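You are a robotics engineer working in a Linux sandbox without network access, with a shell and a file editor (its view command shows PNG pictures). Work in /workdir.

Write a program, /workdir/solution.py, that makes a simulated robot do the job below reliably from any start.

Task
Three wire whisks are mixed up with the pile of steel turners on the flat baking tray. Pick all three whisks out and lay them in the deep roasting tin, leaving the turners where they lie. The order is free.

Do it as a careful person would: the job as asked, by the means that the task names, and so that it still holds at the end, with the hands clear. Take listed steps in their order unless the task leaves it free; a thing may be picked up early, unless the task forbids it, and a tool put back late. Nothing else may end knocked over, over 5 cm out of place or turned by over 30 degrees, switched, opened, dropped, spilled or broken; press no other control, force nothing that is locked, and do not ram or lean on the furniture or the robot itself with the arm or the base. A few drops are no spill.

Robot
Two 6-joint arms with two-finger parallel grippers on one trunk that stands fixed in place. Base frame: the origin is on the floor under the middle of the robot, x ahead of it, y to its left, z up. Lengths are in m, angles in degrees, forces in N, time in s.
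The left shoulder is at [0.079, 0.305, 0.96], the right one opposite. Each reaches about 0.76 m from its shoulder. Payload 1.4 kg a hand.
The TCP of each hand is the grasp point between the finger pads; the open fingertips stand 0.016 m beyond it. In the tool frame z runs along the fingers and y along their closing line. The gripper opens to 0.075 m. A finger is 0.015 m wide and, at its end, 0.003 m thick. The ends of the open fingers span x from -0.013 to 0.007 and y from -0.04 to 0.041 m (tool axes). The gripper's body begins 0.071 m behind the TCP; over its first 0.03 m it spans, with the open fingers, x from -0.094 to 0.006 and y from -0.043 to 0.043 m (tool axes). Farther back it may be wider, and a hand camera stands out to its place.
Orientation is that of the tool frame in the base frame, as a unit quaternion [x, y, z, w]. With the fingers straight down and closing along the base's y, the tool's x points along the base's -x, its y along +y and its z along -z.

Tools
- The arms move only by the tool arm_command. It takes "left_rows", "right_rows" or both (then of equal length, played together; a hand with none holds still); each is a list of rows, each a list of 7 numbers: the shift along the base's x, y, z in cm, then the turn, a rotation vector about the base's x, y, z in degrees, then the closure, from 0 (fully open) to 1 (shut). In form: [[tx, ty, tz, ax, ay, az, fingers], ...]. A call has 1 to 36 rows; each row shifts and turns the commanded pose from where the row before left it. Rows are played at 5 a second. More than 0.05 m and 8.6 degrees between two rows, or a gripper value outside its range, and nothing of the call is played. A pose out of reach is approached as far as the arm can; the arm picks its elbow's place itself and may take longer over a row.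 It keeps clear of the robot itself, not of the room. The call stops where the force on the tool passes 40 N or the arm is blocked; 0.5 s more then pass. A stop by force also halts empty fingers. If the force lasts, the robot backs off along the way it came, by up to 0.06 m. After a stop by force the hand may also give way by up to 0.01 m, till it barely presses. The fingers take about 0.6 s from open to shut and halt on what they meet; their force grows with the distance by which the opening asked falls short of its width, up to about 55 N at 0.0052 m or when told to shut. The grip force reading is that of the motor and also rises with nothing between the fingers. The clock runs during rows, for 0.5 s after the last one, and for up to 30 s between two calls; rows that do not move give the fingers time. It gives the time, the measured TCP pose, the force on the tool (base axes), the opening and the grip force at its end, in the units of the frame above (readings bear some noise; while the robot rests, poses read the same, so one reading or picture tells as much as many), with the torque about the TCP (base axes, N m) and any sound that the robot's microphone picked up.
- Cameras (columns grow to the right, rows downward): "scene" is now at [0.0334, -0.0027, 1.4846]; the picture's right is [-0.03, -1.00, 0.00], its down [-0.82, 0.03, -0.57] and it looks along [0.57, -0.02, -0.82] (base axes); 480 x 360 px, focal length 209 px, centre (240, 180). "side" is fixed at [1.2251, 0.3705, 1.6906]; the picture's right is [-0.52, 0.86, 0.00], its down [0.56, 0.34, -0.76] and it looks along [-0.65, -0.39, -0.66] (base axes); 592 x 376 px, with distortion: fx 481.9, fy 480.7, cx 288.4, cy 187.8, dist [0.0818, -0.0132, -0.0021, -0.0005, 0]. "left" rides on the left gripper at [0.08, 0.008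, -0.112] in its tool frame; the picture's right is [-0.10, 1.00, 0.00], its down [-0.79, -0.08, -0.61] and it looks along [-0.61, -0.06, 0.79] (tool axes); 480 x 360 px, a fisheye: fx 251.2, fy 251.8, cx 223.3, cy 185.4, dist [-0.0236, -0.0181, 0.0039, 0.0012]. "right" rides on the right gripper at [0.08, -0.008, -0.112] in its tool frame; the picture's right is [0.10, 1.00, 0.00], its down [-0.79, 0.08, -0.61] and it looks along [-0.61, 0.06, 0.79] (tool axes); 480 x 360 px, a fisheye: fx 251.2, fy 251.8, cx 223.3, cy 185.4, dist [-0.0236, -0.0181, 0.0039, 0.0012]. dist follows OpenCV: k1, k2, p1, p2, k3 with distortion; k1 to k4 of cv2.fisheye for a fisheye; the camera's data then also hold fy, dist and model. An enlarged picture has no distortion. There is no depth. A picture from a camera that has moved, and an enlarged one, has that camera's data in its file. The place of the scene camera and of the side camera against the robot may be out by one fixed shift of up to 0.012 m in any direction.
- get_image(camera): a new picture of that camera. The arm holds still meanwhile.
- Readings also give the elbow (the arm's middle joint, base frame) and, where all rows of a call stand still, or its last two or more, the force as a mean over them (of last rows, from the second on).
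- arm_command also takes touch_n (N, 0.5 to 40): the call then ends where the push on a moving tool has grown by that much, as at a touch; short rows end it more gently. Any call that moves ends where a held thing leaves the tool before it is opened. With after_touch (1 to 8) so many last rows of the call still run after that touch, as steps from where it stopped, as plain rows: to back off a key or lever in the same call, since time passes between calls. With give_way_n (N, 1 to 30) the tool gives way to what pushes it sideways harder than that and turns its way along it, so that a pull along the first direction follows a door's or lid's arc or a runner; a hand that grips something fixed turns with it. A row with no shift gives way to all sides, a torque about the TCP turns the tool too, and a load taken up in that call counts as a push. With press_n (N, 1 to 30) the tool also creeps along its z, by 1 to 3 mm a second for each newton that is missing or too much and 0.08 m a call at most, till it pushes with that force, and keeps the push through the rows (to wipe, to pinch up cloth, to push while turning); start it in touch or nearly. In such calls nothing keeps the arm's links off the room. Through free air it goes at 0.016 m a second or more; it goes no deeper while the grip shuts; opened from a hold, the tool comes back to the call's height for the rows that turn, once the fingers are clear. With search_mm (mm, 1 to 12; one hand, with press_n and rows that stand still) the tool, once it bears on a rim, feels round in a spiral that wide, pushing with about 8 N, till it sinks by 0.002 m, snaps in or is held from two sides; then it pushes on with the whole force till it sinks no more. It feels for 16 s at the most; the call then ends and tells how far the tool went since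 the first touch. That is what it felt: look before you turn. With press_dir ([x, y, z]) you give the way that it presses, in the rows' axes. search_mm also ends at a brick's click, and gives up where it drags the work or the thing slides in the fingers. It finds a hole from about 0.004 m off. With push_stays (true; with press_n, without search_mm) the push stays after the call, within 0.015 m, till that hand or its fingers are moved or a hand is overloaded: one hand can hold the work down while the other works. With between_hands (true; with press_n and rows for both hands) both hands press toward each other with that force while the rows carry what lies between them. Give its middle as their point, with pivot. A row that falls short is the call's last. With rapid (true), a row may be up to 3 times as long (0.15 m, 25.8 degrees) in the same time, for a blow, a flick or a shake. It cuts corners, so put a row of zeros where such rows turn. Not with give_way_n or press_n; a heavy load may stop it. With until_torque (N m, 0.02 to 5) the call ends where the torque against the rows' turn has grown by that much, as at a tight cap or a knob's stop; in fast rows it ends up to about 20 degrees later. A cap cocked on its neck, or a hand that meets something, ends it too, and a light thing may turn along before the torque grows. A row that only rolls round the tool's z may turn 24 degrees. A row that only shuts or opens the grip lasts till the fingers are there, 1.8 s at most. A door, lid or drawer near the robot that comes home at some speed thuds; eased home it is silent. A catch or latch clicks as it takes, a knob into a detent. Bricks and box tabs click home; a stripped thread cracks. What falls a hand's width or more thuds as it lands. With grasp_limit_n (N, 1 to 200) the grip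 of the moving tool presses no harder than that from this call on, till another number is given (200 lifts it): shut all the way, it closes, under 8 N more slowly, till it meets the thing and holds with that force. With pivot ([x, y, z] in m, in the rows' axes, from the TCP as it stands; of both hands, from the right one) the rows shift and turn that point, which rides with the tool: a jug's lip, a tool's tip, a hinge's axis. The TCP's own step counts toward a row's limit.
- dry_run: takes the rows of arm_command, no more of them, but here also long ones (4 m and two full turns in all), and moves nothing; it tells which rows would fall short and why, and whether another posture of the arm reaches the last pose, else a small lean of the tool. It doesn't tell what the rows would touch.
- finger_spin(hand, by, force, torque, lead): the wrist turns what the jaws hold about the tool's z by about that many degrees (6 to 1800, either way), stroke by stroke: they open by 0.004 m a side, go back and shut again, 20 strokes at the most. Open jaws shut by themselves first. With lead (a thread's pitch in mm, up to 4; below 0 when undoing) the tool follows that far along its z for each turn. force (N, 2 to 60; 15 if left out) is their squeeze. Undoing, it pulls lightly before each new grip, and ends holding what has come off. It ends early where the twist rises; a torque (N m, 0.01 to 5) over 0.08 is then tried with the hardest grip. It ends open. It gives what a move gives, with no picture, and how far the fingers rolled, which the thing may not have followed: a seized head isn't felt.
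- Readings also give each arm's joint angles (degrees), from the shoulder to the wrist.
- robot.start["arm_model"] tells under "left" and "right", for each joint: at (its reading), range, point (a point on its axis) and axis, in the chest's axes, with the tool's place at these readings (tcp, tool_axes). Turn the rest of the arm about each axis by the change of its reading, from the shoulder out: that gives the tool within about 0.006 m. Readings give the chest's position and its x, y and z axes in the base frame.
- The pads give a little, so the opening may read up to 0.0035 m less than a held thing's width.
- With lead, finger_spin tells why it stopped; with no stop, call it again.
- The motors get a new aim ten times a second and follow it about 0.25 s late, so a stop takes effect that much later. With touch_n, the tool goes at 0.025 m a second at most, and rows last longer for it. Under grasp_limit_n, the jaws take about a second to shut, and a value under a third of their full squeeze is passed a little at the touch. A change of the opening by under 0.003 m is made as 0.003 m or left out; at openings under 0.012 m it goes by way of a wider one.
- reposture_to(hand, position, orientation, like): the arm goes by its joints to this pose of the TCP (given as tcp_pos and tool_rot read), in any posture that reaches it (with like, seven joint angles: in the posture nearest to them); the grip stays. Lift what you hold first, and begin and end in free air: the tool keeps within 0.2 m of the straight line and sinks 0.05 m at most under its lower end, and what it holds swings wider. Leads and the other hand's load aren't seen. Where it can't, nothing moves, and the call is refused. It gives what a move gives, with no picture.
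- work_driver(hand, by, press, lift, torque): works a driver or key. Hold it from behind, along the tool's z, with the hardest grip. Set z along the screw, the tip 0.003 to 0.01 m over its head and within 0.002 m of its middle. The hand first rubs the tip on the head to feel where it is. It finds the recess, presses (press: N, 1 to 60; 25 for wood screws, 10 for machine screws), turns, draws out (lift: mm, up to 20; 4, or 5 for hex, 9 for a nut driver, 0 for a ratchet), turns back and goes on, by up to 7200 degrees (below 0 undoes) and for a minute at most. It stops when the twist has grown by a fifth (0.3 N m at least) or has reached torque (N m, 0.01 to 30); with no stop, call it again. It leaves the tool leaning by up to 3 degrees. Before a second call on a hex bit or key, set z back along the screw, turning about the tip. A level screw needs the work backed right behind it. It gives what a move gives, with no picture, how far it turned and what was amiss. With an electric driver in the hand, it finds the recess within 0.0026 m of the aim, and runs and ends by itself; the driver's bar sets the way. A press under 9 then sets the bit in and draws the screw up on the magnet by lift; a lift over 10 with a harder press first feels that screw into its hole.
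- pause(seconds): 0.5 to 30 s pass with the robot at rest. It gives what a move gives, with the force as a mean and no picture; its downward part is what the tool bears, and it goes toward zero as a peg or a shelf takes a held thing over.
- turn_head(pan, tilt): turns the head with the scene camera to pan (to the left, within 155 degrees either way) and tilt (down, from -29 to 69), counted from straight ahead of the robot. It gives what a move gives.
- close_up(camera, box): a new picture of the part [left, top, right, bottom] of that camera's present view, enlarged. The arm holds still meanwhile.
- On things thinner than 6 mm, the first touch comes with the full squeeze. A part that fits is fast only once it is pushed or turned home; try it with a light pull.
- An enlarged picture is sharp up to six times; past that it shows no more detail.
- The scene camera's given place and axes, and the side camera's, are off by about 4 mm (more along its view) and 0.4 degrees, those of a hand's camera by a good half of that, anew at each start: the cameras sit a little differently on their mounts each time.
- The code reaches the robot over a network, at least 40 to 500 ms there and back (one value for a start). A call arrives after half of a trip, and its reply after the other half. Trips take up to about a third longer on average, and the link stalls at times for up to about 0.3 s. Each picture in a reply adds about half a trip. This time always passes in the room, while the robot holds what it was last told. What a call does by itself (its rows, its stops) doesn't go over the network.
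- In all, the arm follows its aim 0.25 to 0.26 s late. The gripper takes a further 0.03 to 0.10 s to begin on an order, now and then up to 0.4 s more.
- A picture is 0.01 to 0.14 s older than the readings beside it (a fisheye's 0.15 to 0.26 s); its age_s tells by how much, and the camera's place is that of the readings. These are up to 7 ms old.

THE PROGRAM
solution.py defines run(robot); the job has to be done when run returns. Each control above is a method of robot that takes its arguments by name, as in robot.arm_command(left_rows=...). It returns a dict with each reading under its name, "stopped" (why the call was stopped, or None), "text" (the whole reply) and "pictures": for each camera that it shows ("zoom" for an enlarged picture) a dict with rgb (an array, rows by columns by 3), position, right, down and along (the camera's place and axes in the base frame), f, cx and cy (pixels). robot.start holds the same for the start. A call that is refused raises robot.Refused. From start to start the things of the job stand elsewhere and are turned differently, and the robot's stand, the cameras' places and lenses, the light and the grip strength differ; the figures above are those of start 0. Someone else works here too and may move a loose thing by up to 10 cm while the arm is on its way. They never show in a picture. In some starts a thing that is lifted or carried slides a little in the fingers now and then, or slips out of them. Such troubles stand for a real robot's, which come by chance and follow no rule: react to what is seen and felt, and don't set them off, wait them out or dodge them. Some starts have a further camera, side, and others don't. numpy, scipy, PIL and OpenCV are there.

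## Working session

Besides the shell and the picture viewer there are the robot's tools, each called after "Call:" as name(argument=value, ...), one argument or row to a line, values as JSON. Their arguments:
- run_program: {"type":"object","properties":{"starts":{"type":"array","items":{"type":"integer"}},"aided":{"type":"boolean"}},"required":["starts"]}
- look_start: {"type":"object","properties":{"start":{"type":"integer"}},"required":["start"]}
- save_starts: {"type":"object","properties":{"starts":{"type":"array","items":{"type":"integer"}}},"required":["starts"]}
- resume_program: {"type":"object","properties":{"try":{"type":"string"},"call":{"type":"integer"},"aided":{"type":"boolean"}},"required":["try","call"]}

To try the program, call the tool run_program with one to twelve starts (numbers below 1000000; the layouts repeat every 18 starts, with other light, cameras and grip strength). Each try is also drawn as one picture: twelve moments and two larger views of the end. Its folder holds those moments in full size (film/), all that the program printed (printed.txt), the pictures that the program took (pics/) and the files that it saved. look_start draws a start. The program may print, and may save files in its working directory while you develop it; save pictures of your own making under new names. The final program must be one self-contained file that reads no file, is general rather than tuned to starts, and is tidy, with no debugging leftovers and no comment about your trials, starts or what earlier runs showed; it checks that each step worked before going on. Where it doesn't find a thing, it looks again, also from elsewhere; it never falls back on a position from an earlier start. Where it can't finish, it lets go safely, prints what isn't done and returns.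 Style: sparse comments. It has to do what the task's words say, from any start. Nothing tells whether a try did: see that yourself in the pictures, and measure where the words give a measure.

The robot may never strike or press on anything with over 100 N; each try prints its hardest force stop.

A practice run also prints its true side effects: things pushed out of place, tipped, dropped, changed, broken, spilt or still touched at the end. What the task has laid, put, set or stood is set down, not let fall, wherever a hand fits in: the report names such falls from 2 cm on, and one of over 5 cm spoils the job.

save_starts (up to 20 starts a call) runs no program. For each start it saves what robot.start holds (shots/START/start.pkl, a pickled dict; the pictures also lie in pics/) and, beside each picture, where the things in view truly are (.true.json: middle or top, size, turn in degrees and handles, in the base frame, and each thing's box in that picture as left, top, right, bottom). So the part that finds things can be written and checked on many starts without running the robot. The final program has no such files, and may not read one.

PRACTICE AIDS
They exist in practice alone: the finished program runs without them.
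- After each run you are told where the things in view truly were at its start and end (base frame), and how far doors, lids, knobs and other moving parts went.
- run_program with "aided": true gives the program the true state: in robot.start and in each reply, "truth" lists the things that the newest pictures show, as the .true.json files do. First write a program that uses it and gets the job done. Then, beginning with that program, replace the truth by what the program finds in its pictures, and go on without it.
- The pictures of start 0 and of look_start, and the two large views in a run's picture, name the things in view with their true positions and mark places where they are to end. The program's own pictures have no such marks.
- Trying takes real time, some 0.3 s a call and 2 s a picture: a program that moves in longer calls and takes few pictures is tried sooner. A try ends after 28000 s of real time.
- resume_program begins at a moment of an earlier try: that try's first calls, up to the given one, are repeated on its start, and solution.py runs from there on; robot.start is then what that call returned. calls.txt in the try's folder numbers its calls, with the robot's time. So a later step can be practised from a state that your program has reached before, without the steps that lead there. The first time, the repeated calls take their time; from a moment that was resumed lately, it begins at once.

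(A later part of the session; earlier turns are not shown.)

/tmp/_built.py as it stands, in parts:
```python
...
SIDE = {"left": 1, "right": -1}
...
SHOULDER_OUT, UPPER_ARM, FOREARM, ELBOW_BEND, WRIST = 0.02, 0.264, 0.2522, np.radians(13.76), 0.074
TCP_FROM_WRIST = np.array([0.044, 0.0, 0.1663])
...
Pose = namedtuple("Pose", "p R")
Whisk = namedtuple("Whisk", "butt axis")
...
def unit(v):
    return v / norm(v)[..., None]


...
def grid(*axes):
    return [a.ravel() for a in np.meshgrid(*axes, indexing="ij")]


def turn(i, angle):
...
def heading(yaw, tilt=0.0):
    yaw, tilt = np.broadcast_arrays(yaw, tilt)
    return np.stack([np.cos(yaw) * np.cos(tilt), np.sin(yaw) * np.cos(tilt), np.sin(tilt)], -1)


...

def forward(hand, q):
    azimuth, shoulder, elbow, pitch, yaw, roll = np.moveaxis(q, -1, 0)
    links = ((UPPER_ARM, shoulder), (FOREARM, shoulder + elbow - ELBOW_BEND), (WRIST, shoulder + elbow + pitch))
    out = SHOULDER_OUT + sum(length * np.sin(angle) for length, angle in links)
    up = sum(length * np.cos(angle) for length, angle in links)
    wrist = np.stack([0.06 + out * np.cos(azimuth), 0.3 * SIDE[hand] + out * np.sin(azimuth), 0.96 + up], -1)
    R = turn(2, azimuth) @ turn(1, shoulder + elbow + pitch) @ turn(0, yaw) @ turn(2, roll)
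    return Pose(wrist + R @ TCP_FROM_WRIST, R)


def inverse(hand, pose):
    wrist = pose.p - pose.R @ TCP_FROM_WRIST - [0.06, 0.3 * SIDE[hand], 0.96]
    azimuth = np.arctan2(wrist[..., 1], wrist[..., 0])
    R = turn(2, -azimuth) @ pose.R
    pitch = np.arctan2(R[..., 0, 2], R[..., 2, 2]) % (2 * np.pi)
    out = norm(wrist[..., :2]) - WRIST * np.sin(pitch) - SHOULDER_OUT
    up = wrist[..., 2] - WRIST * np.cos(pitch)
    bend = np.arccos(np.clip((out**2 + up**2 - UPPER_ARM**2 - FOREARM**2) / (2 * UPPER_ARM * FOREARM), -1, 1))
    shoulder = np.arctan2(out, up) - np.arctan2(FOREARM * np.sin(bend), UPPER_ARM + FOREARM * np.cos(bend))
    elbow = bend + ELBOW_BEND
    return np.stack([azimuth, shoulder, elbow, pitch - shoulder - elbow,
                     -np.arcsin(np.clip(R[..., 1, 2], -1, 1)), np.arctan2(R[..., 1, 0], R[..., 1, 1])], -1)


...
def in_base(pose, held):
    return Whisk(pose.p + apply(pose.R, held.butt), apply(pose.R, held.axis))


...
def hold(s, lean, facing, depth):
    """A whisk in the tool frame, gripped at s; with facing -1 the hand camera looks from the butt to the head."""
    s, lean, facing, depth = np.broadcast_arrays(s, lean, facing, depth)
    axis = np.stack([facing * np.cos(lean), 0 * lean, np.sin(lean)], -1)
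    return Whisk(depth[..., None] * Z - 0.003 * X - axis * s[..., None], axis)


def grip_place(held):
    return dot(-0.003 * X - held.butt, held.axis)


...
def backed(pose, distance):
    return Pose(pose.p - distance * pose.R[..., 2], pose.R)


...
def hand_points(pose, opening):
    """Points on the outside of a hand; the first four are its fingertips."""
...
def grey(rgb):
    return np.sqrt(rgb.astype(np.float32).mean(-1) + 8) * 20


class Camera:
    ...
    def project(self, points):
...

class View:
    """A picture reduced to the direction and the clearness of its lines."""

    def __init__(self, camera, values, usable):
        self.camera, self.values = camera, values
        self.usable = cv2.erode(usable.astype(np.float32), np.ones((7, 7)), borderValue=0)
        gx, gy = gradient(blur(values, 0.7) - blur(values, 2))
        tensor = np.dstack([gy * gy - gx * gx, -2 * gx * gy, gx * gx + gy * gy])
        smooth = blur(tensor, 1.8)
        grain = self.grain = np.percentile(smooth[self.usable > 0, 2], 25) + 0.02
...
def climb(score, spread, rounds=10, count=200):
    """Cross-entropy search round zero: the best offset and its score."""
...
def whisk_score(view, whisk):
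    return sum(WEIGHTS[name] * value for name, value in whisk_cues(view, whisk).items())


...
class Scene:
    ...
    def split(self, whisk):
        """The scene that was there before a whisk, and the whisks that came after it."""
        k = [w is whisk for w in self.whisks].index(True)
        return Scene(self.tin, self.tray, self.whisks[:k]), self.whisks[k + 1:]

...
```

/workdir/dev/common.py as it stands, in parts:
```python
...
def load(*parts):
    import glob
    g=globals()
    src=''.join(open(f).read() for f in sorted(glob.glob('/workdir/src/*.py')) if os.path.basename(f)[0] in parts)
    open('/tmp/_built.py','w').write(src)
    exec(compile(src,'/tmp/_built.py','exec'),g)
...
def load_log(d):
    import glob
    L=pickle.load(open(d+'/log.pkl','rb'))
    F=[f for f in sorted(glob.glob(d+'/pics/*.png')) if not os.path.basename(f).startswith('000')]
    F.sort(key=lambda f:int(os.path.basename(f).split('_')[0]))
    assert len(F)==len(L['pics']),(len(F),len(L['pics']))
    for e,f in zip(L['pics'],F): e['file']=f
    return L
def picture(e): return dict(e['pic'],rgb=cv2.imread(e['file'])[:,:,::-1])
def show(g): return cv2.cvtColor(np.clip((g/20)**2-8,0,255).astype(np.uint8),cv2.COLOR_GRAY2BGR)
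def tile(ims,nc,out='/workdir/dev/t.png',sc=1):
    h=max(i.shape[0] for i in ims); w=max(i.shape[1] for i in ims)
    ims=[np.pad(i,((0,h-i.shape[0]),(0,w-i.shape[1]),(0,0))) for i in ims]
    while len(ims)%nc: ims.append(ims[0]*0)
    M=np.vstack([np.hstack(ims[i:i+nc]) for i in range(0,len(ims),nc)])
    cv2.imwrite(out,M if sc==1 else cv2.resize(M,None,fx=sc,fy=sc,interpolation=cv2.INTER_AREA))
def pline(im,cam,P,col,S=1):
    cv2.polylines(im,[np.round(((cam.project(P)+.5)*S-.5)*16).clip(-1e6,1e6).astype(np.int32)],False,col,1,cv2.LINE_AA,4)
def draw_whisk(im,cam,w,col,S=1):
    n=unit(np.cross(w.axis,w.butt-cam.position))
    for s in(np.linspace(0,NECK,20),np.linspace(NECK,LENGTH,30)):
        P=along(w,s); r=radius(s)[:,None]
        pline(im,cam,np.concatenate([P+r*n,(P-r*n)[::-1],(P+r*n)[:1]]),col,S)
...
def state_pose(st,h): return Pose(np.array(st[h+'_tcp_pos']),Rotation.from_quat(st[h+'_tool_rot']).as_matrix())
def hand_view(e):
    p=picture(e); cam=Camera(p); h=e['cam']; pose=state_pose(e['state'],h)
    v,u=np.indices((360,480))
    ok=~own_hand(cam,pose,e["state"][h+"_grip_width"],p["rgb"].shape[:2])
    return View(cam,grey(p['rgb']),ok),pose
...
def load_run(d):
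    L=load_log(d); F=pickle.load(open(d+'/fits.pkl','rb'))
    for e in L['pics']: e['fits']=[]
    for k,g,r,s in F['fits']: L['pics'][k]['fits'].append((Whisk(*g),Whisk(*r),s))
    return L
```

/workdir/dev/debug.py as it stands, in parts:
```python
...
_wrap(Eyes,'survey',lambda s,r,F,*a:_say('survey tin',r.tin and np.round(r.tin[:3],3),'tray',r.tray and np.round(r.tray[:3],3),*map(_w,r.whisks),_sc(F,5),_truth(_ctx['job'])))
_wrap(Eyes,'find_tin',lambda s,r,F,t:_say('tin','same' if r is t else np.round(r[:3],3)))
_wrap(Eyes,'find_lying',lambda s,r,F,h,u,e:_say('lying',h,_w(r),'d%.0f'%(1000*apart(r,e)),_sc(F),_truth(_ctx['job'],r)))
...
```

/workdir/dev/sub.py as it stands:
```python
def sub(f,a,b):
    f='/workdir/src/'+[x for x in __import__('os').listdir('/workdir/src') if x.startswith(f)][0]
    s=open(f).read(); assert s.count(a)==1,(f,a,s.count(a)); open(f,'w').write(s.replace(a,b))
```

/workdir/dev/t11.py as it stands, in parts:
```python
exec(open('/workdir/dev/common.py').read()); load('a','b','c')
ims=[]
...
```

View /workdir/dev/t.png

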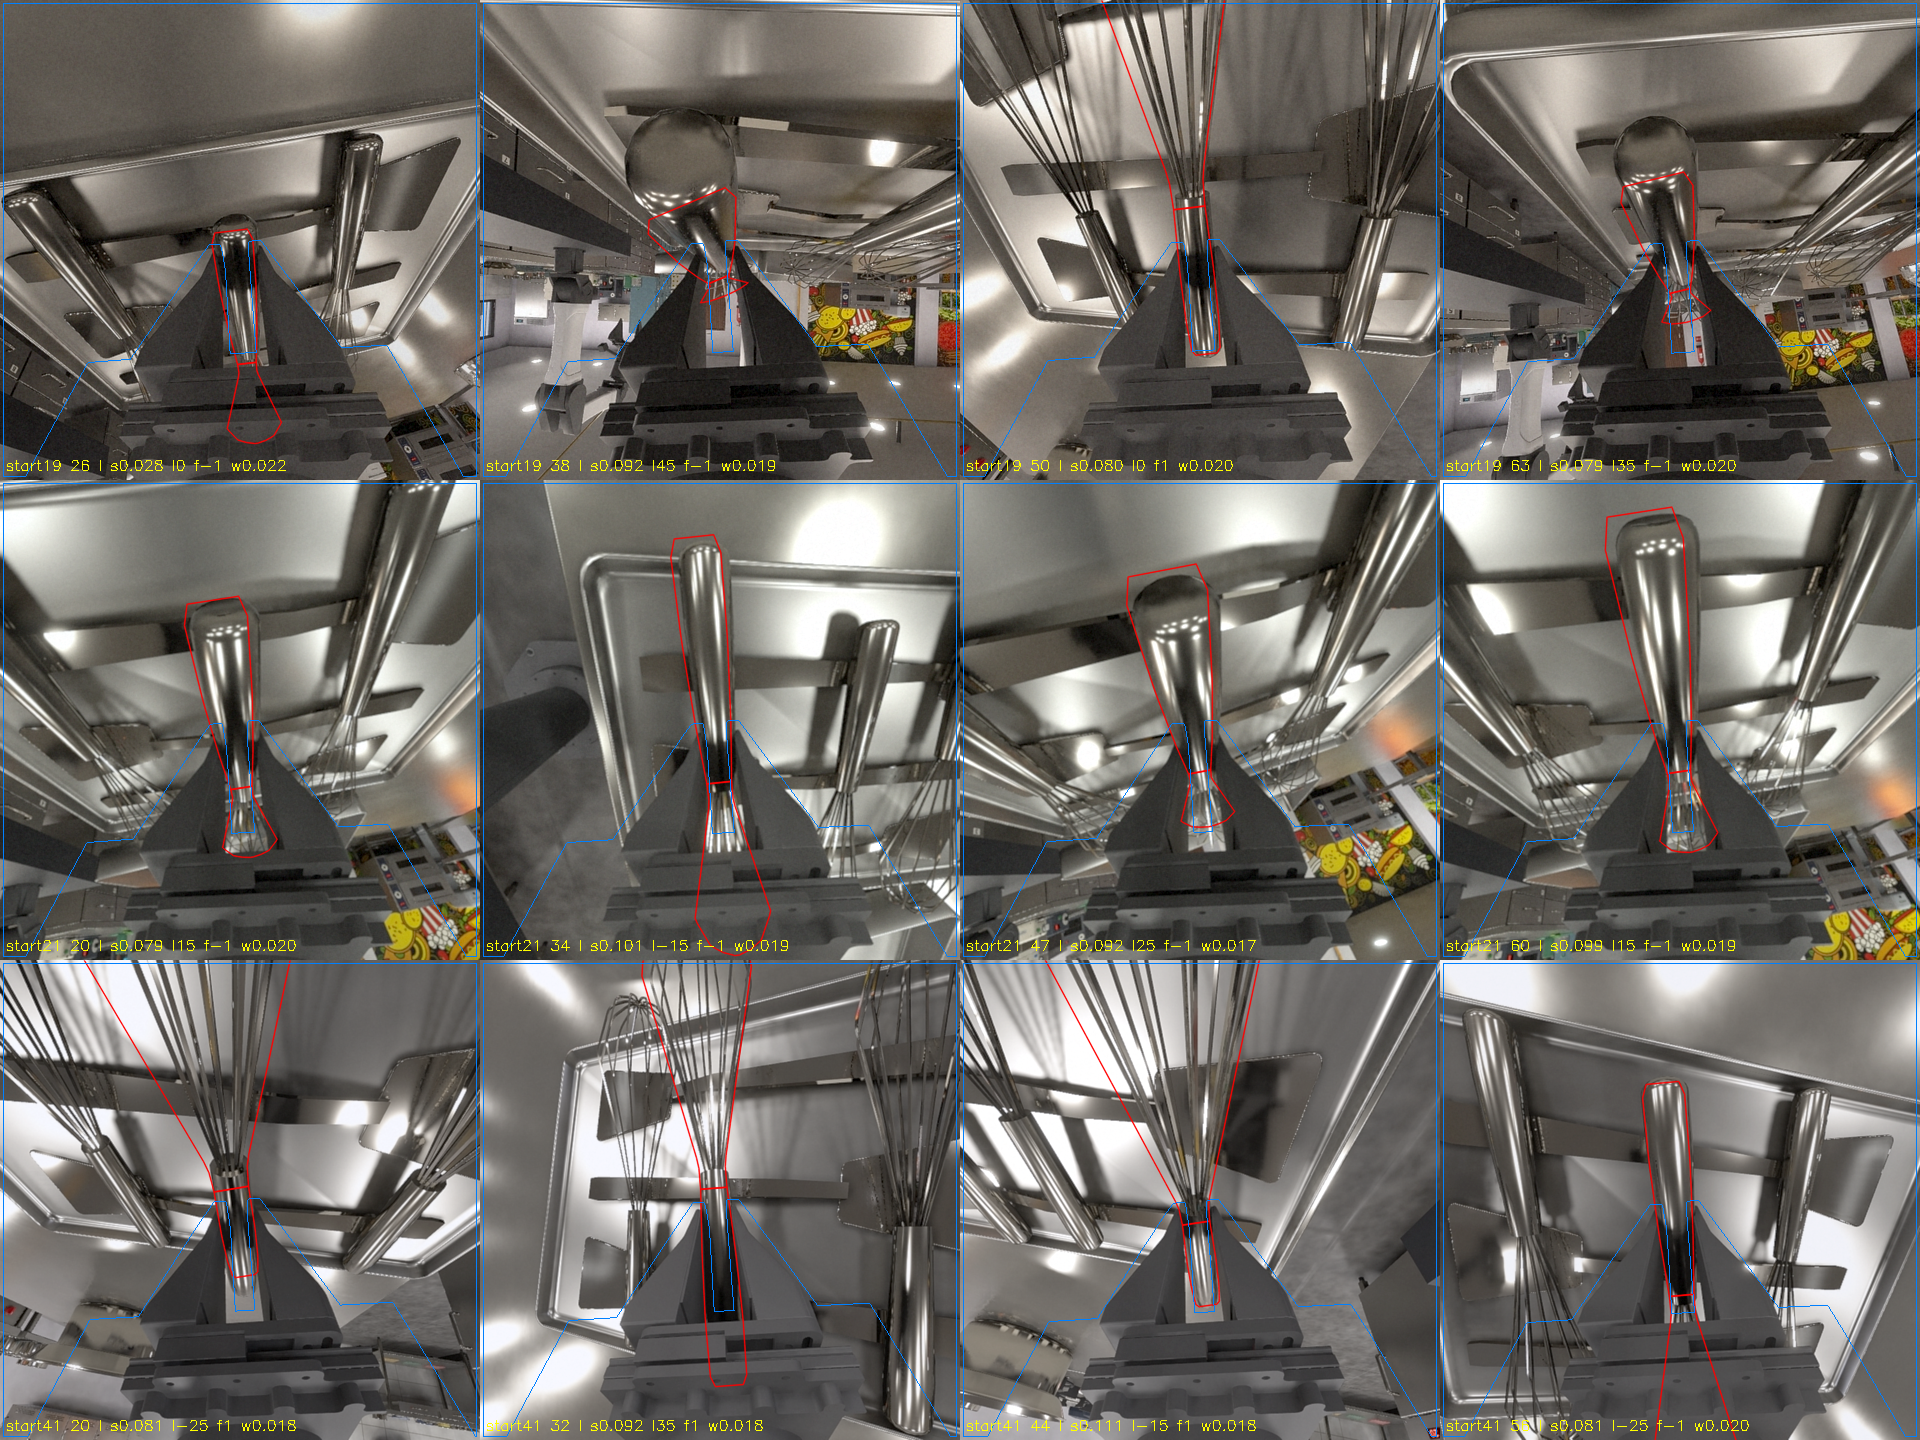

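```bash
cd /workdir && cat > dev/t12.py <<'E'
exec(open('/workdir/dev/common.py').read()); load('a','b','c')
def fit_held(view,pose,facing):
    def whisk(d):
        held=hold(d[...,0],d[...,1],facing,d[...,2])
        axis=unit(held.axis+d[...,4:5]*Y); s=d[...,0:1]
        return Whisk(held.butt+held.axis*s+d[...,3:4]*Y-axis*s,axis)
    def score(d): return whisk_score(view,in_base(pose,whisk(d)))-0.01*(((d[:,2:]-[.002,0,0])/[.003,.001,.02])**2).sum(1)
    s,lean,sw=grid(np.arange(.01,.126,.004),np.radians(np.arange(-60,61,5)),[-.03,0,.03])
    D=np.stack([s,lean,0*s+.002,0*s,sw],-1); S=score(D); out=[]
    for k in range(4):
        i=S.argmax(); d0=D[i]; S[(abs(D[:,0]-d0[0])<.013)&(abs(D[:,1]-d0[1])<.2)]=-9
        o,sc=climb(lambda d:score(d0+d),[.004,.06,.002,.001,.02],8,120); out.append((sc,d0+o,whisk(d0+o)))
    return sorted(out,key=lambda x:-x[0]),score,whisk
ims=[]
for d in sys.argv[1:]:
    L=load_run('runs/'+d); E=[e for e in L['pics'] if e['tag']=='held' and e['cam'] in SIDE and e['zoom']]
    for e in E[1::2]:
        v,pose=hand_view(e); im=(255*(cv2.imread(e['file'])/255)**.75).astype(np.uint8)
        g=Whisk(*e['guess']); t=time.time()
        R,score,whisk=fit_held(v,pose,np.sign(g.axis[0]))
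        d0=np.array([grip_place(g),np.arcsin(g.axis[2]),.002,0,0]); o,sc=climb(lambda d:score(d0+d),[.004,.06,.002,.001,.02],8,120)
        f=lambda sc,d:'%.2f(s%.0f l%.0f d%.0f)'%(sc,d[0]*1000,np.degrees(d[1]),d[2]*1000)
        print(d[4:],e['n'],'f%d s%.0f l%.0f'%(np.sign(g.axis[0]),d0[0]*1000,np.degrees(d0[1])),'| local',f(sc,d0+o),'|',*[f(a,b) for a,b,c in R[:3]],'%.1fs'%(time.time()-t))
        draw_whisk(im,v.camera,in_base(pose,g),(0,0,255)); draw_whisk(im,v.camera,in_base(pose,R[0][2]),(0,255,0))
        cv2.putText(im,'%s %d'%(d[4:],e['n']),(5,470),0,.5,(0,255,255),1); ims.append(im)
tile(ims[:12],4); tile(ims[12:24],4,'/workdir/dev/m1.png')
E
python3 dev/t12.py 013_start{19,21,41,49,52,53}
```

```text
start19 26 f-1 s28 l0 | local 1.36(s31 l7 d4) | 1.36(s31 l8 d3) 1.35(s22 l-23 d2) 1.35(s24 l-13 d1) 0.5s
start19 38 f-1 s92 l45 | local 1.27(s95 l51 d4) | 1.33(s-2 l-59 d2) 1.33(s-0 l-44 d2) 1.32(s1 l-36 d2) 0.6s
start19 50 f1 s80 l0 | local 1.67(s76 l8 d3) | 1.82(s78 l42 d1) 1.82(s78 l42 d0) 1.81(s79 l41 d3) 0.6s
start19 63 f-1 s79 l35 | local 1.05(s84 l22 d-1) | 1.33(s-25 l-25 d2) 1.32(s-66 l-55 d2) 1.32(s-26 l-15 d2) 0.7s
start21 20 f-1 s79 l15 | local 1.46(s71 l11 d4) | 1.46(s71 l12 d5) 1.40(s62 l-18 d3) 1.37(s67 l-39 d2) 0.7s
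start21 34 f-1 s101 l-15 | local 1.56(s91 l-3 d6) | 1.51(s90 l8 d3) 1.51(s123 l-43 d3) 1.45(s104 l-29 d3) 0.7s
start21 47 f-1 s92 l25 | local 1.48(s78 l23 d3) | 1.48(s79 l23 d3) 1.41(s75 l19 d8) 1.35(s66 l1 d2) 0.7s
start21 60 f-1 s99 l15 | local 1.37(s97 l4 d7) | 1.45(s113 l-36 d2) 1.45(s98 l-25 d2) 1.44(s98 l-26 d2) 0.8s
start41 20 f1 s81 l-25 | local 1.74(s72 l-17 d1) | 1.80(s85 l36 d1) 1.79(s92 l34 d2) 1.75(s71 l-18 d1) 1.0s
start41 32 f1 s92 l35 | local 1.80(s89 l44 d2) | 1.81(s81 l55 d2) 1.80(s89 l43 d2) 1.80(s81 l57 d3) 0.7s
start41 44 f1 s111 l-15 | local 1.98(s102 l-16 d4) | 1.98(s102 l-16 d5) 1.92(s111 l-12 d6) 1.80(s124 l3 d5) 0.8s
start41 56 f-1 s81 l-25 | local 1.46(s80 l-28 d1) | 1.59(s75 l-11 d-1) 1.49(s87 l-42 d4) 1.48(s80 l-29 d1) 0.7s
start41 68 f-1 s61 l-25 | local 1.42(s56 l-34 d1) | 1.44(s70 l-57 d2) 1.44(s65 l-49 d2) 1.43(s58 l-38 d0) 0.7s
start41 81 f-1 s101 l-25 | local 1.64(s95 l-22 d2) | 1.73(s92 l-11 d2) 1.73(s91 l-7 d4) 1.66(s119 l-42 d2) 0.7s
start41 93 f-1 s101 l-25 | local 1.70(s90 l-13 d1) | 1.74(s91 l-11 d5) 1.70(s98 l-15 d-0) 1.61(s88 l10 d1) 0.9s
start41 106 f1 s92 l35 | local 1.67(s86 l41 d3) | 1.74(s81 l62 d3) 1.73(s80 l63 d2) 1.68(s85 l43 d1) 0.8s
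start49 22 f1 s92 l15 | local 1.81(s96 l40 d2) | 1.85(s90 l39 d1) 1.85(s90 l39 d2) 1.81(s89 l56 d1) 0.7s
start49 35 f-1 s92 l45 | local 1.29(s81 l42 d3) | 1.32(s19 l-32 d2) 1.31(s13 l-44 d2) 1.31(s10 l-62 d2) 0.7s
start49 47 f-1 s94 l-15 | local 1.76(s94 l-6 d2) | 1.76(s92 l-5 d3) 1.73(s93 l-7 d2) 1.60(s93 l9 d-0) 0.5s
start49 59 f1 s59 l35 | local 1.90(s64 l44 d1) | 1.93(s58 l46 d1) 1.89(s64 l44 d4) 1.88(s65 l43 d4) 0.8s
start49 73 f1 s92 l35 | local 1.72(s95 l42 d2) | 1.72(s95 l42 d3) 1.72(s92 l64 d3) 1.72(s92 l65 d4) 0.7s
start49 85 f1 s109 l15 | local 1.90(s116 l21 d3) | 1.91(s113 l65 d2) 1.90(s116 l58 d3) 1.90(s115 l21 d2) 0.7s
start49 97 f1 s39 l35 | local 2.02(s34 l48 d5) | 2.04(s33 l47 d2) 2.03(s34 l47 d2) 1.89(s13 l59 d3) 0.7s
start49 109 f-1 s99 l35 | local 1.28(s100 l35 d3) | 1.35(s86 l59 d4) 1.32(s-27 l-46 d2) 1.27(s-1 l-77 d2) 0.7s
start52 22 f1 s109 l25 | local 1.47(s108 l27 d1) | 1.47(s109 l30 d1) 1.47(s108 l27 d1) 1.43(s101 l15 d1) 0.8s
start52 34 f-1 s80 l0 | local 1.53(s78 l2 d2) | 1.53(s79 l1 d1) 1.52(s77 l3 d2) 1.48(s81 l-2 d3) 0.8s
start52 46 f-1 s28 l0 | local 1.46(s30 l9 d3) | 1.45(s30 l8 d3) 1.45(s-2 l13 d4) 1.42(s22 l-3 d3) 0.6s
start52 58 f1 s93 l0 | local 1.57(s89 l1 d2) | 1.59(s81 l-3 d1) 1.58(s89 l35 d2) 1.55(s102 l26 d1) 0.9s
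start52 70 f1 s92 l25 | local 1.49(s96 l27 d1) | 1.49(s96 l26 d1) 1.47(s97 l25 d4) 1.45(s96 l36 d1) 1.0s
start52 82 f-1 s99 l45 | local 1.14(s85 l40 d-3) | 1.32(s-11 l-46 d1) 1.32(s-10 l-36 d1) 1.31(s-9 l-22 d2) 0.9s
start52 94 f-1 s109 l25 | local 1.36(s109 l27 d1) | 1.31(s-15 l-45 d0) 1.30(s-14 l-36 d1) 1.30(s-5 l-59 d1) 0.9s
start52 106 f-1 s99 l45 | local 1.10(s94 l44 d1) | 1.31(s16 l-27 d2) 1.31(s16 l-27 d1) 1.30(s22 l-2 d2) 0.8s
start52 118 f-1 s59 l15 | local 1.41(s62 l16 d2) | 1.41(s62 l16 d2) 1.35(s46 l-8 d-0) 1.32(s43 l-34 d2) 0.7s
start53 20 f1 s109 l25 | local 1.76(s108 l33 d3) | 1.78(s107 l37 d0) 1.77(s108 l35 d2) 1.75(s116 l25 d2) 0.8s
start53 32 f-1 s80 l0 | local 1.64(s76 l-4 d4) | 1.65(s76 l-5 d5) 1.46(s73 l-33 d3) 1.45(s92 l-38 d3) 0.7s
start53 44 f-1 s92 l25 | local 1.33(s93 l22 d5) | 1.33(s-43 l-52 d0) 1.33(s-38 l-41 d1) 1.29(s75 l-18 d0) 0.7s
start53 56 f1 s109 l15 | local 1.85(s111 l20 d2) | 1.85(s111 l20 d3) 1.84(s114 l25 d4) 1.77(s102 l4 d1) 0.9s
start53 76 f-1 s92 l25 | local 1.49(s78 l22 d6) | 1.50(s78 l22 d5) 1.42(s63 l-6 d2) 1.35(s63 l-34 d2) 0.7s
start53 89 f-1 s99 l45 | local 1.08(s92 l44 d2) | 1.32(s13 l-50 d2) 1.32(s14 l-47 d2) 1.31(s19 l-16 d1) 0.7s
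start53 101 f-1 s94 l-25 | local 1.50(s90 l-40 d2) | 1.53(s123 l-59 d2) 1.51(s96 l-45 d2) 1.50(s78 l2 d4) 0.7s
```

```bash
cd /workdir && cat >> dev/common.py <<'E'
def head_looks(L,tag=None):
    out=[]
    for e in L['pics']:
        if e['cam']=='scene':
            if not e['zoom']: out.append([e])
            else: out[-1].append(e)
    return [g for g in out if len(g)>1 and (tag is None or g[0]['tag']==tag)]
def stitch(group):
    whole=group[0]['pic']; camera=Camera(whole); B=np.array([e['box'] for e in group[1:]]); zoom=480/(B[0,2]-B[0,0])
    lo,hi=B[:,:2].min(0),B[:,2:].max(0)
    camera.focal,camera.centre=np.full(2,whole['f']*zoom),(camera.centre-lo)*zoom
    canvas=tuple(int(n) for n in (hi-lo)*zoom); total,weights=np.zeros((2,)+canvas[::-1],np.float32)
    for e in group[1:]:
        part=picture(e); scale=camera.focal[0]/part['f']; shift=camera.centre-scale*np.array([part['cx'],part['cy']])
        matrix=np.array([[scale,0,shift[0]],[0,scale,shift[1]]]); values=grey(part['rgb'])
        weight=np.outer(*(np.clip(np.minimum(np.arange(n),np.arange(n)[::-1])-1,0,20) for n in values.shape))
        weight=cv2.warpAffine(weight.astype(np.float32),matrix,canvas)
        total+=weight*cv2.warpAffine(values,matrix,canvas,flags=cv2.INTER_CUBIC,borderMode=cv2.BORDER_REPLICATE); weights+=weight
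    return camera,total/np.maximum(weights,1e-6),weights>0
E
cat > dev/t13.py <<'E'
exec(open('/workdir/dev/common.py').read()); load('a','b','c')
def arm_links(hand,pose):
    azimuth,shoulder,elbow,pitch=inverse(hand,pose)[:4]
    angles=np.array([0,shoulder,shoulder+elbow-ELBOW_BEND,shoulder+elbow+pitch])
    steps=np.array([0,UPPER_ARM,FOREARM,WRIST])[:,None]*heading(azimuth,np.pi/2-angles)
    return np.array([.06,.3*SIDE[hand],.96])+SHOULDER_OUT*heading(azimuth)+np.cumsum(steps,0)
ims=[]
for a in sys.argv[1:]:
    d,ks=a.split(':'); L=load_run('runs/'+d); G=head_looks(L,'find_tin')
    for k in map(int,ks.split(',')):
        g=G[k]; cam,val,ok=stitch(g); im=show(val); st=g[0]['state']
        for h in SIDE:
            pose=state_pose(st,h); P=arm_links(h,pose); pline(im,cam,P,(0,0,255))
            for p in np.concatenate([np.linspace(a,b,5) for a,b in zip(P,P[1:])]):
                z=(p-cam.position)@cam.axes[2]
                if z>.1: cv2.circle(im,tuple(int(x) for x in cam.project(p)),int(.04*cam.focal[0]/z),(0,255,255),1)
            for p in hand_points(pose,st[h+'_grip_width']): cv2.circle(im,tuple(int(x) for x in cam.project(p).clip(-1e4,1e4)),3,(0,255,0),-1)
        cv2.putText(im,'%s %d'%(d,g[0]['n']),(5,30),0,.8,(0,255,255),2); ims.append(im); print(len(g),im.shape)
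tile(ims,3,sc=.65)
E
python3 dev/t13.py 012_start33:0,1,2 012_start19:0,1 012_start45:0 012_start21:0 012_start35:1 012_start47:1
```

```text
7 (511, 937, 3)
7 (511, 937, 3)
7 (476, 937, 3)
7 (508, 939, 3)
7 (508, 939, 3)
5 (470, 877, 3)
5 (503, 896, 3)
7 (484, 937, 3)
5 (510, 914, 3)
```

View /workdir/dev/t.png

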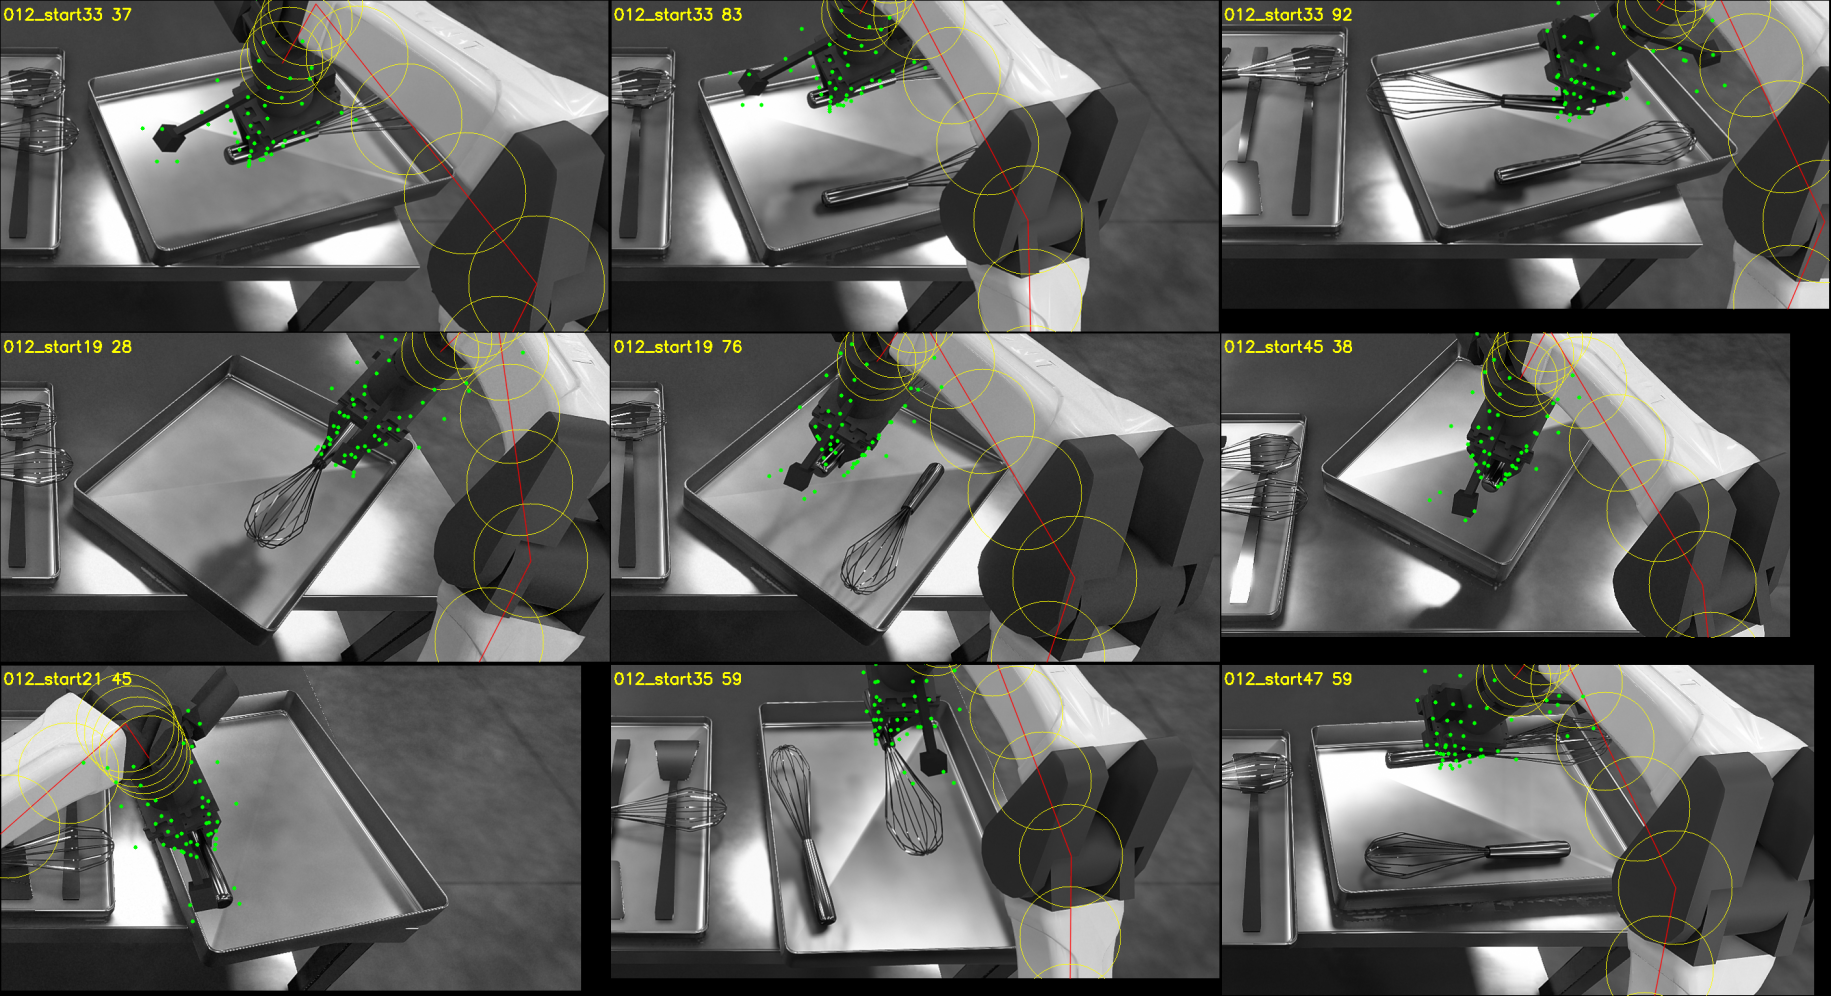

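```bash
cd /workdir && grep -n "" runs/012_start19/events.txt | sed -n 1,200p | cut -c1-230 | awk -F' ' '{print}' | sed -n 40,80p; python3 - <<'E'
exec(open('/workdir/dev/common.py').read()); load('a','b','c')
for d,a,b in (('012_start19',105,120),('012_start41',60,75)):
    L=load_log('runs/'+d)
    for e in L['pics']:
        if a<=e['n']<=b and e['truth']:
            print(d,e['n'],e['tag'],[(t['centre'],t.get('yaw'),t.get('tilt'),t['size']) for t in e['truth'] if t['name']=='whisk' and t['centre'][2]>0.9])
E
```

```text
40:t199 c115 hand_over RAISED the first hand leaves no room on the handle [np.float64(0.58), np.float64(1.2), np.float64(1.23)]
41:t199 c115 FAILED transfer None
42:t216 c118 routed left w 0.018 believed (0.445 0.110 1.018 y-90 t6)
43:t219 c120 reach left [0. 0. 0.] lag [3. 4. 7.] F [-4.7, 2.0, 0.4]
44:t221 c121 grip left 0.042 0.0418 F [-1.0, 1.1, 1.7]
45:t221 c121 set down left cost1.0 (0.446 0.110 0.896 y-90 t5)
46:t230 c123 recovered
47:t230 c135 survey tin [ 0.553 -0.326  2.35 ] tray [0.576 0.106 0.005] (0.462 -0.368 0.887 y138 t5) (0.551 -0.347 0.887 y-56 t5) (0.448 0.087 0.895 y-92 t5) [2.59, 2.33, 2.11, 1.45, 1.02] TRUE (0.444 0.084 0.896 y-91) (0.547 -0.3
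48:t230 c135 choose ('right', 4.8, '(0.448 0.087 0.895 y-92 t5)', 's0.095', 'ax', [0.94, -0.0, -0.34], 'roll30')
49:t250 c139 lying right (0.440 0.080 0.895 y-91 t5) d14 [1.78, 1.31, 1.31, 1.21] TRUE (0.444 0.084 0.896 y-91)
50:t253 c142 centre (0.443 0.080 0.895 y-92 t5) d5 [1.84]
51:t256 c144 reach right [ 1.  1. -1.] lag [-2. -0.  3.] F [-4.5, -7.0, -0.6]
52:t258 c145 grip right 0 0.0169 F [-1.4, -0.4, 1.2]
53:t269 c148 routed right w 0.0169 believed (0.547 -0.244 0.994 y135 t5)
54:t269 c155 tin same
55:t275 c157 reach right [-1.  0.  4.] lag [-2. -2.  6.] F [-0.1, 0.1, 0.8]
56:t276 c158 grip right 0.042 0.0418 F [-5.0, 0.3, -0.7]
57:t276 c158 set down right cost1.4 (0.593 -0.239 0.888 y135 t5)
58:t284 c172 survey tin [ 0.553 -0.326  2.35 ] tray [0.576 0.109 0.008] (0.462 -0.368 0.887 y138 t5) (0.551 -0.348 0.887 y-57 t5) (0.595 -0.230 0.887 y135 t5) [2.59, 2.37, 2.34, 1.43, 1.07] TRUE (0.585 -0.241 0.888 y132) (0.547 -0
59:t284 c172 choose None
012_start19 105 find_lying []
012_start19 107 centre_on []
012_start19 108 centre_on []
012_start19 114 find_offered [([0.526, -0.056, 0.949], -44.0, 108, [0.292, 0.064, 0.055])]
012_start19 115 find_offered [([0.526, -0.056, 0.949], -44.0, 108, [0.292, 0.064, 0.055])]
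012_start41 61 centre_on []
012_start41 62 centre_on []
012_start41 68 find_offered [([0.525, -0.005, 0.965], -13.0, 106, [0.292, 0.064, 0.055])]
012_start41 69 find_offered [([0.525, -0.005, 0.965], -13.0, 106, [0.292, 0.064, 0.055])]
```

```bash
cd /workdir && cp -r src /tmp/src_013 && python3 - <<'E'
exec(open('dev/sub.py').read())
sub('a','''def forward(hand, q):
    azimuth, shoulder, elbow, pitch, yaw, roll = np.moveaxis(q, -1, 0)
    links = ((UPPER_ARM, shoulder), (FOREARM, shoulder + elbow - ELBOW_BEND), (WRIST, shoulder + elbow + pitch))
    out = SHOULDER_OUT + sum(length * np.sin(angle) for length, angle in links)
    up = sum(length * np.cos(angle) for length, angle in links)
    wrist = np.stack([0.06 + out * np.cos(azimuth), 0.3 * SIDE[hand] + out * np.sin(azimuth), 0.96 + up], -1)
    R = turn(2, azimuth) @ turn(1, shoulder + elbow + pitch) @ turn(0, yaw) @ turn(2, roll)
    return Pose(wrist + R @ TCP_FROM_WRIST, R)
''','''def arm_root(hand):
    return np.array([0.06, 0.3 * SIDE[hand], 0.96])


def skeleton(hand, q):
    """The places of the shoulder, the elbow and the two joints of the wrist."""
    slopes = np.insert(np.pi / 2 - np.cumsum(q[..., 1:4], -1) + [0, ELBOW_BEND, 0], 0, 0, -1)
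    links = heading(q[..., :1], slopes) * np.array([SHOULDER_OUT, UPPER_ARM, FOREARM, WRIST])[:, None]
    return arm_root(hand) + np.cumsum(links, -2)


def forward(hand, q):
    azimuth, shoulder, elbow, pitch, yaw, roll = np.moveaxis(q, -1, 0)
    R = turn(2, azimuth) @ turn(1, shoulder + elbow + pitch) @ turn(0, yaw) @ turn(2, roll)
    return Pose(skeleton(hand, q)[..., -1, :] + R @ TCP_FROM_WRIST, R)
''')
sub('a',"- [0.06, 0.3 * SIDE[hand], 0.96]\n","- arm_root(hand)\n")
sub('b1','''class View:
''','''def whole_arm(camera, hand, pose, opening, shape):
    """Where an arm hides the view of the head."""
    joints = skeleton(hand, inverse(hand, pose))
    limbs = np.linspace(joints[:2], joints[1:3], 9).reshape(-1, 3) + 0.015 * Z
    wrist = np.linspace(joints[2:], [joints[3], backed(pose, 0.1).p - 0.044 * pose.R[:, 0]], 5).reshape(-1, 3)
    mask = np.zeros(shape, np.uint8)
    for points, size in ((limbs, 0.07), (wrist, 0.048), (hand_points(pose, opening), 0.012)):
        sizes = size * camera.focal[0] / np.maximum((points - camera.position) @ camera.axes[2], 0.1)
        for centre, pixels in zip(np.rint(camera.project(points)), sizes):
            cv2.circle(mask, (int(centre[0]), int(centre[1])), int(pixels), 1, -1)
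    return mask > 0


class View:
''')
E
cat > dev/t13.py <<'E'
exec(open('/workdir/dev/common.py').read()); load('a','b','c')
q=np.random.rand(5,6)*.5+[0,0,.8,0,0,0]; print(abs(inverse('left',forward('left',q))-q).max())
ims=[]
for a in sys.argv[1:]:
    d,ks=a.split(':'); L=load_run('runs/'+d); G=head_looks(L,'find_tin')
    for k in map(int,ks.split(',')):
        g=G[k]; cam,val,ok=stitch(g); im=show(val); st=g[0]['state']
        for h in SIDE:
            m=whole_arm(cam,h,state_pose(st,h),st[h+'_grip_width'],val.shape); im[m,2]=255-(255-im[m,2])//2
        cv2.putText(im,'%s %d'%(d,g[0]['n']),(5,30),0,.8,(0,255,255),2); ims.append(im)
tile(ims,3,sc=.65)
E
python3 dev/t13.py 012_start33:0,1,2 012_start19:0,1 012_start45:0 012_start21:0 012_start35:1 012_start47:1
```

```text
1.3322676295501878e-15Traceback (most recent call last):
  File "<stdin>", line 27, in <module>
  File "<string>", line 3, in sub
AssertionError: ('/workdir/src/b1_view.py', 'class View:\n', 0)
Traceback (most recent call last):
  File "/workdir/dev/t13.py", line 9, in <module>
    m=whole_arm(cam,h,state_pose(st,h),st[h+'_grip_width'],val.shape); im[m,2]=255-(255-im[m,2])//2
      ^^^^^^^^^
NameError: name 'whole_arm' is not defined
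```

View /workdir/dev/t.png

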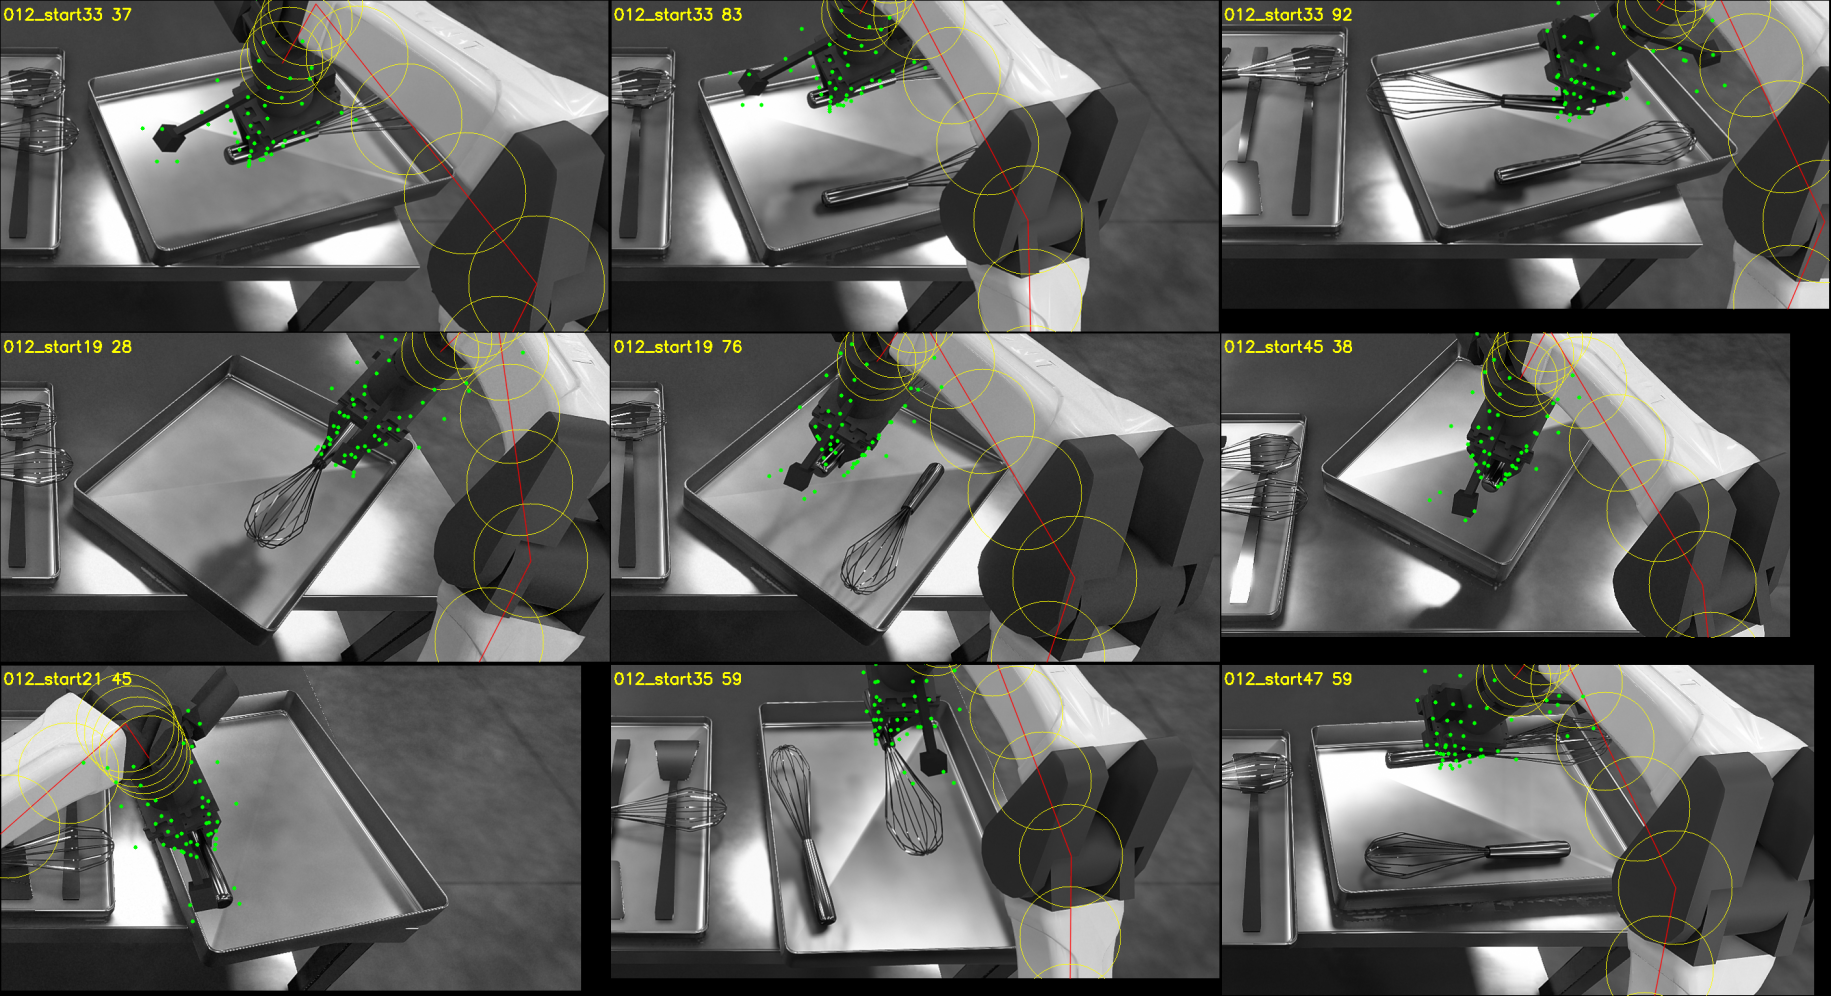

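```bash
cd /workdir && python3 - <<'E'
exec(open('dev/sub.py').read())
sub('b2','''class View:
''','''def whole_arm(camera, hand, pose, opening, shape):
    """Where an arm hides the view of the head."""
    joints = skeleton(hand, inverse(hand, pose))
    limbs = np.linspace(joints[:2], joints[1:3], 9).reshape(-1, 3) + 0.015 * Z
    wrist = np.linspace(joints[2:], [joints[3], backed(pose, 0.1).p - 0.044 * pose.R[:, 0]], 5).reshape(-1, 3)
    mask = np.zeros(shape, np.uint8)
    for points, size in ((limbs, 0.07), (wrist, 0.048), (hand_points(pose, opening), 0.012)):
        sizes = size * camera.focal[0] / np.maximum((points - camera.position) @ camera.axes[2], 0.1)
        for centre, pixels in zip(np.rint(camera.project(points)), sizes):
            cv2.circle(mask, (int(centre[0]), int(centre[1])), int(pixels), 1, -1)
    return mask > 0


class View:
''')
E
python3 dev/t13.py 012_start33:0,1,2 012_start19:0,1 012_start45:0 012_start21:0 012_start35:1 012_start47:1
```

```text
8.881784197001252e-16
```

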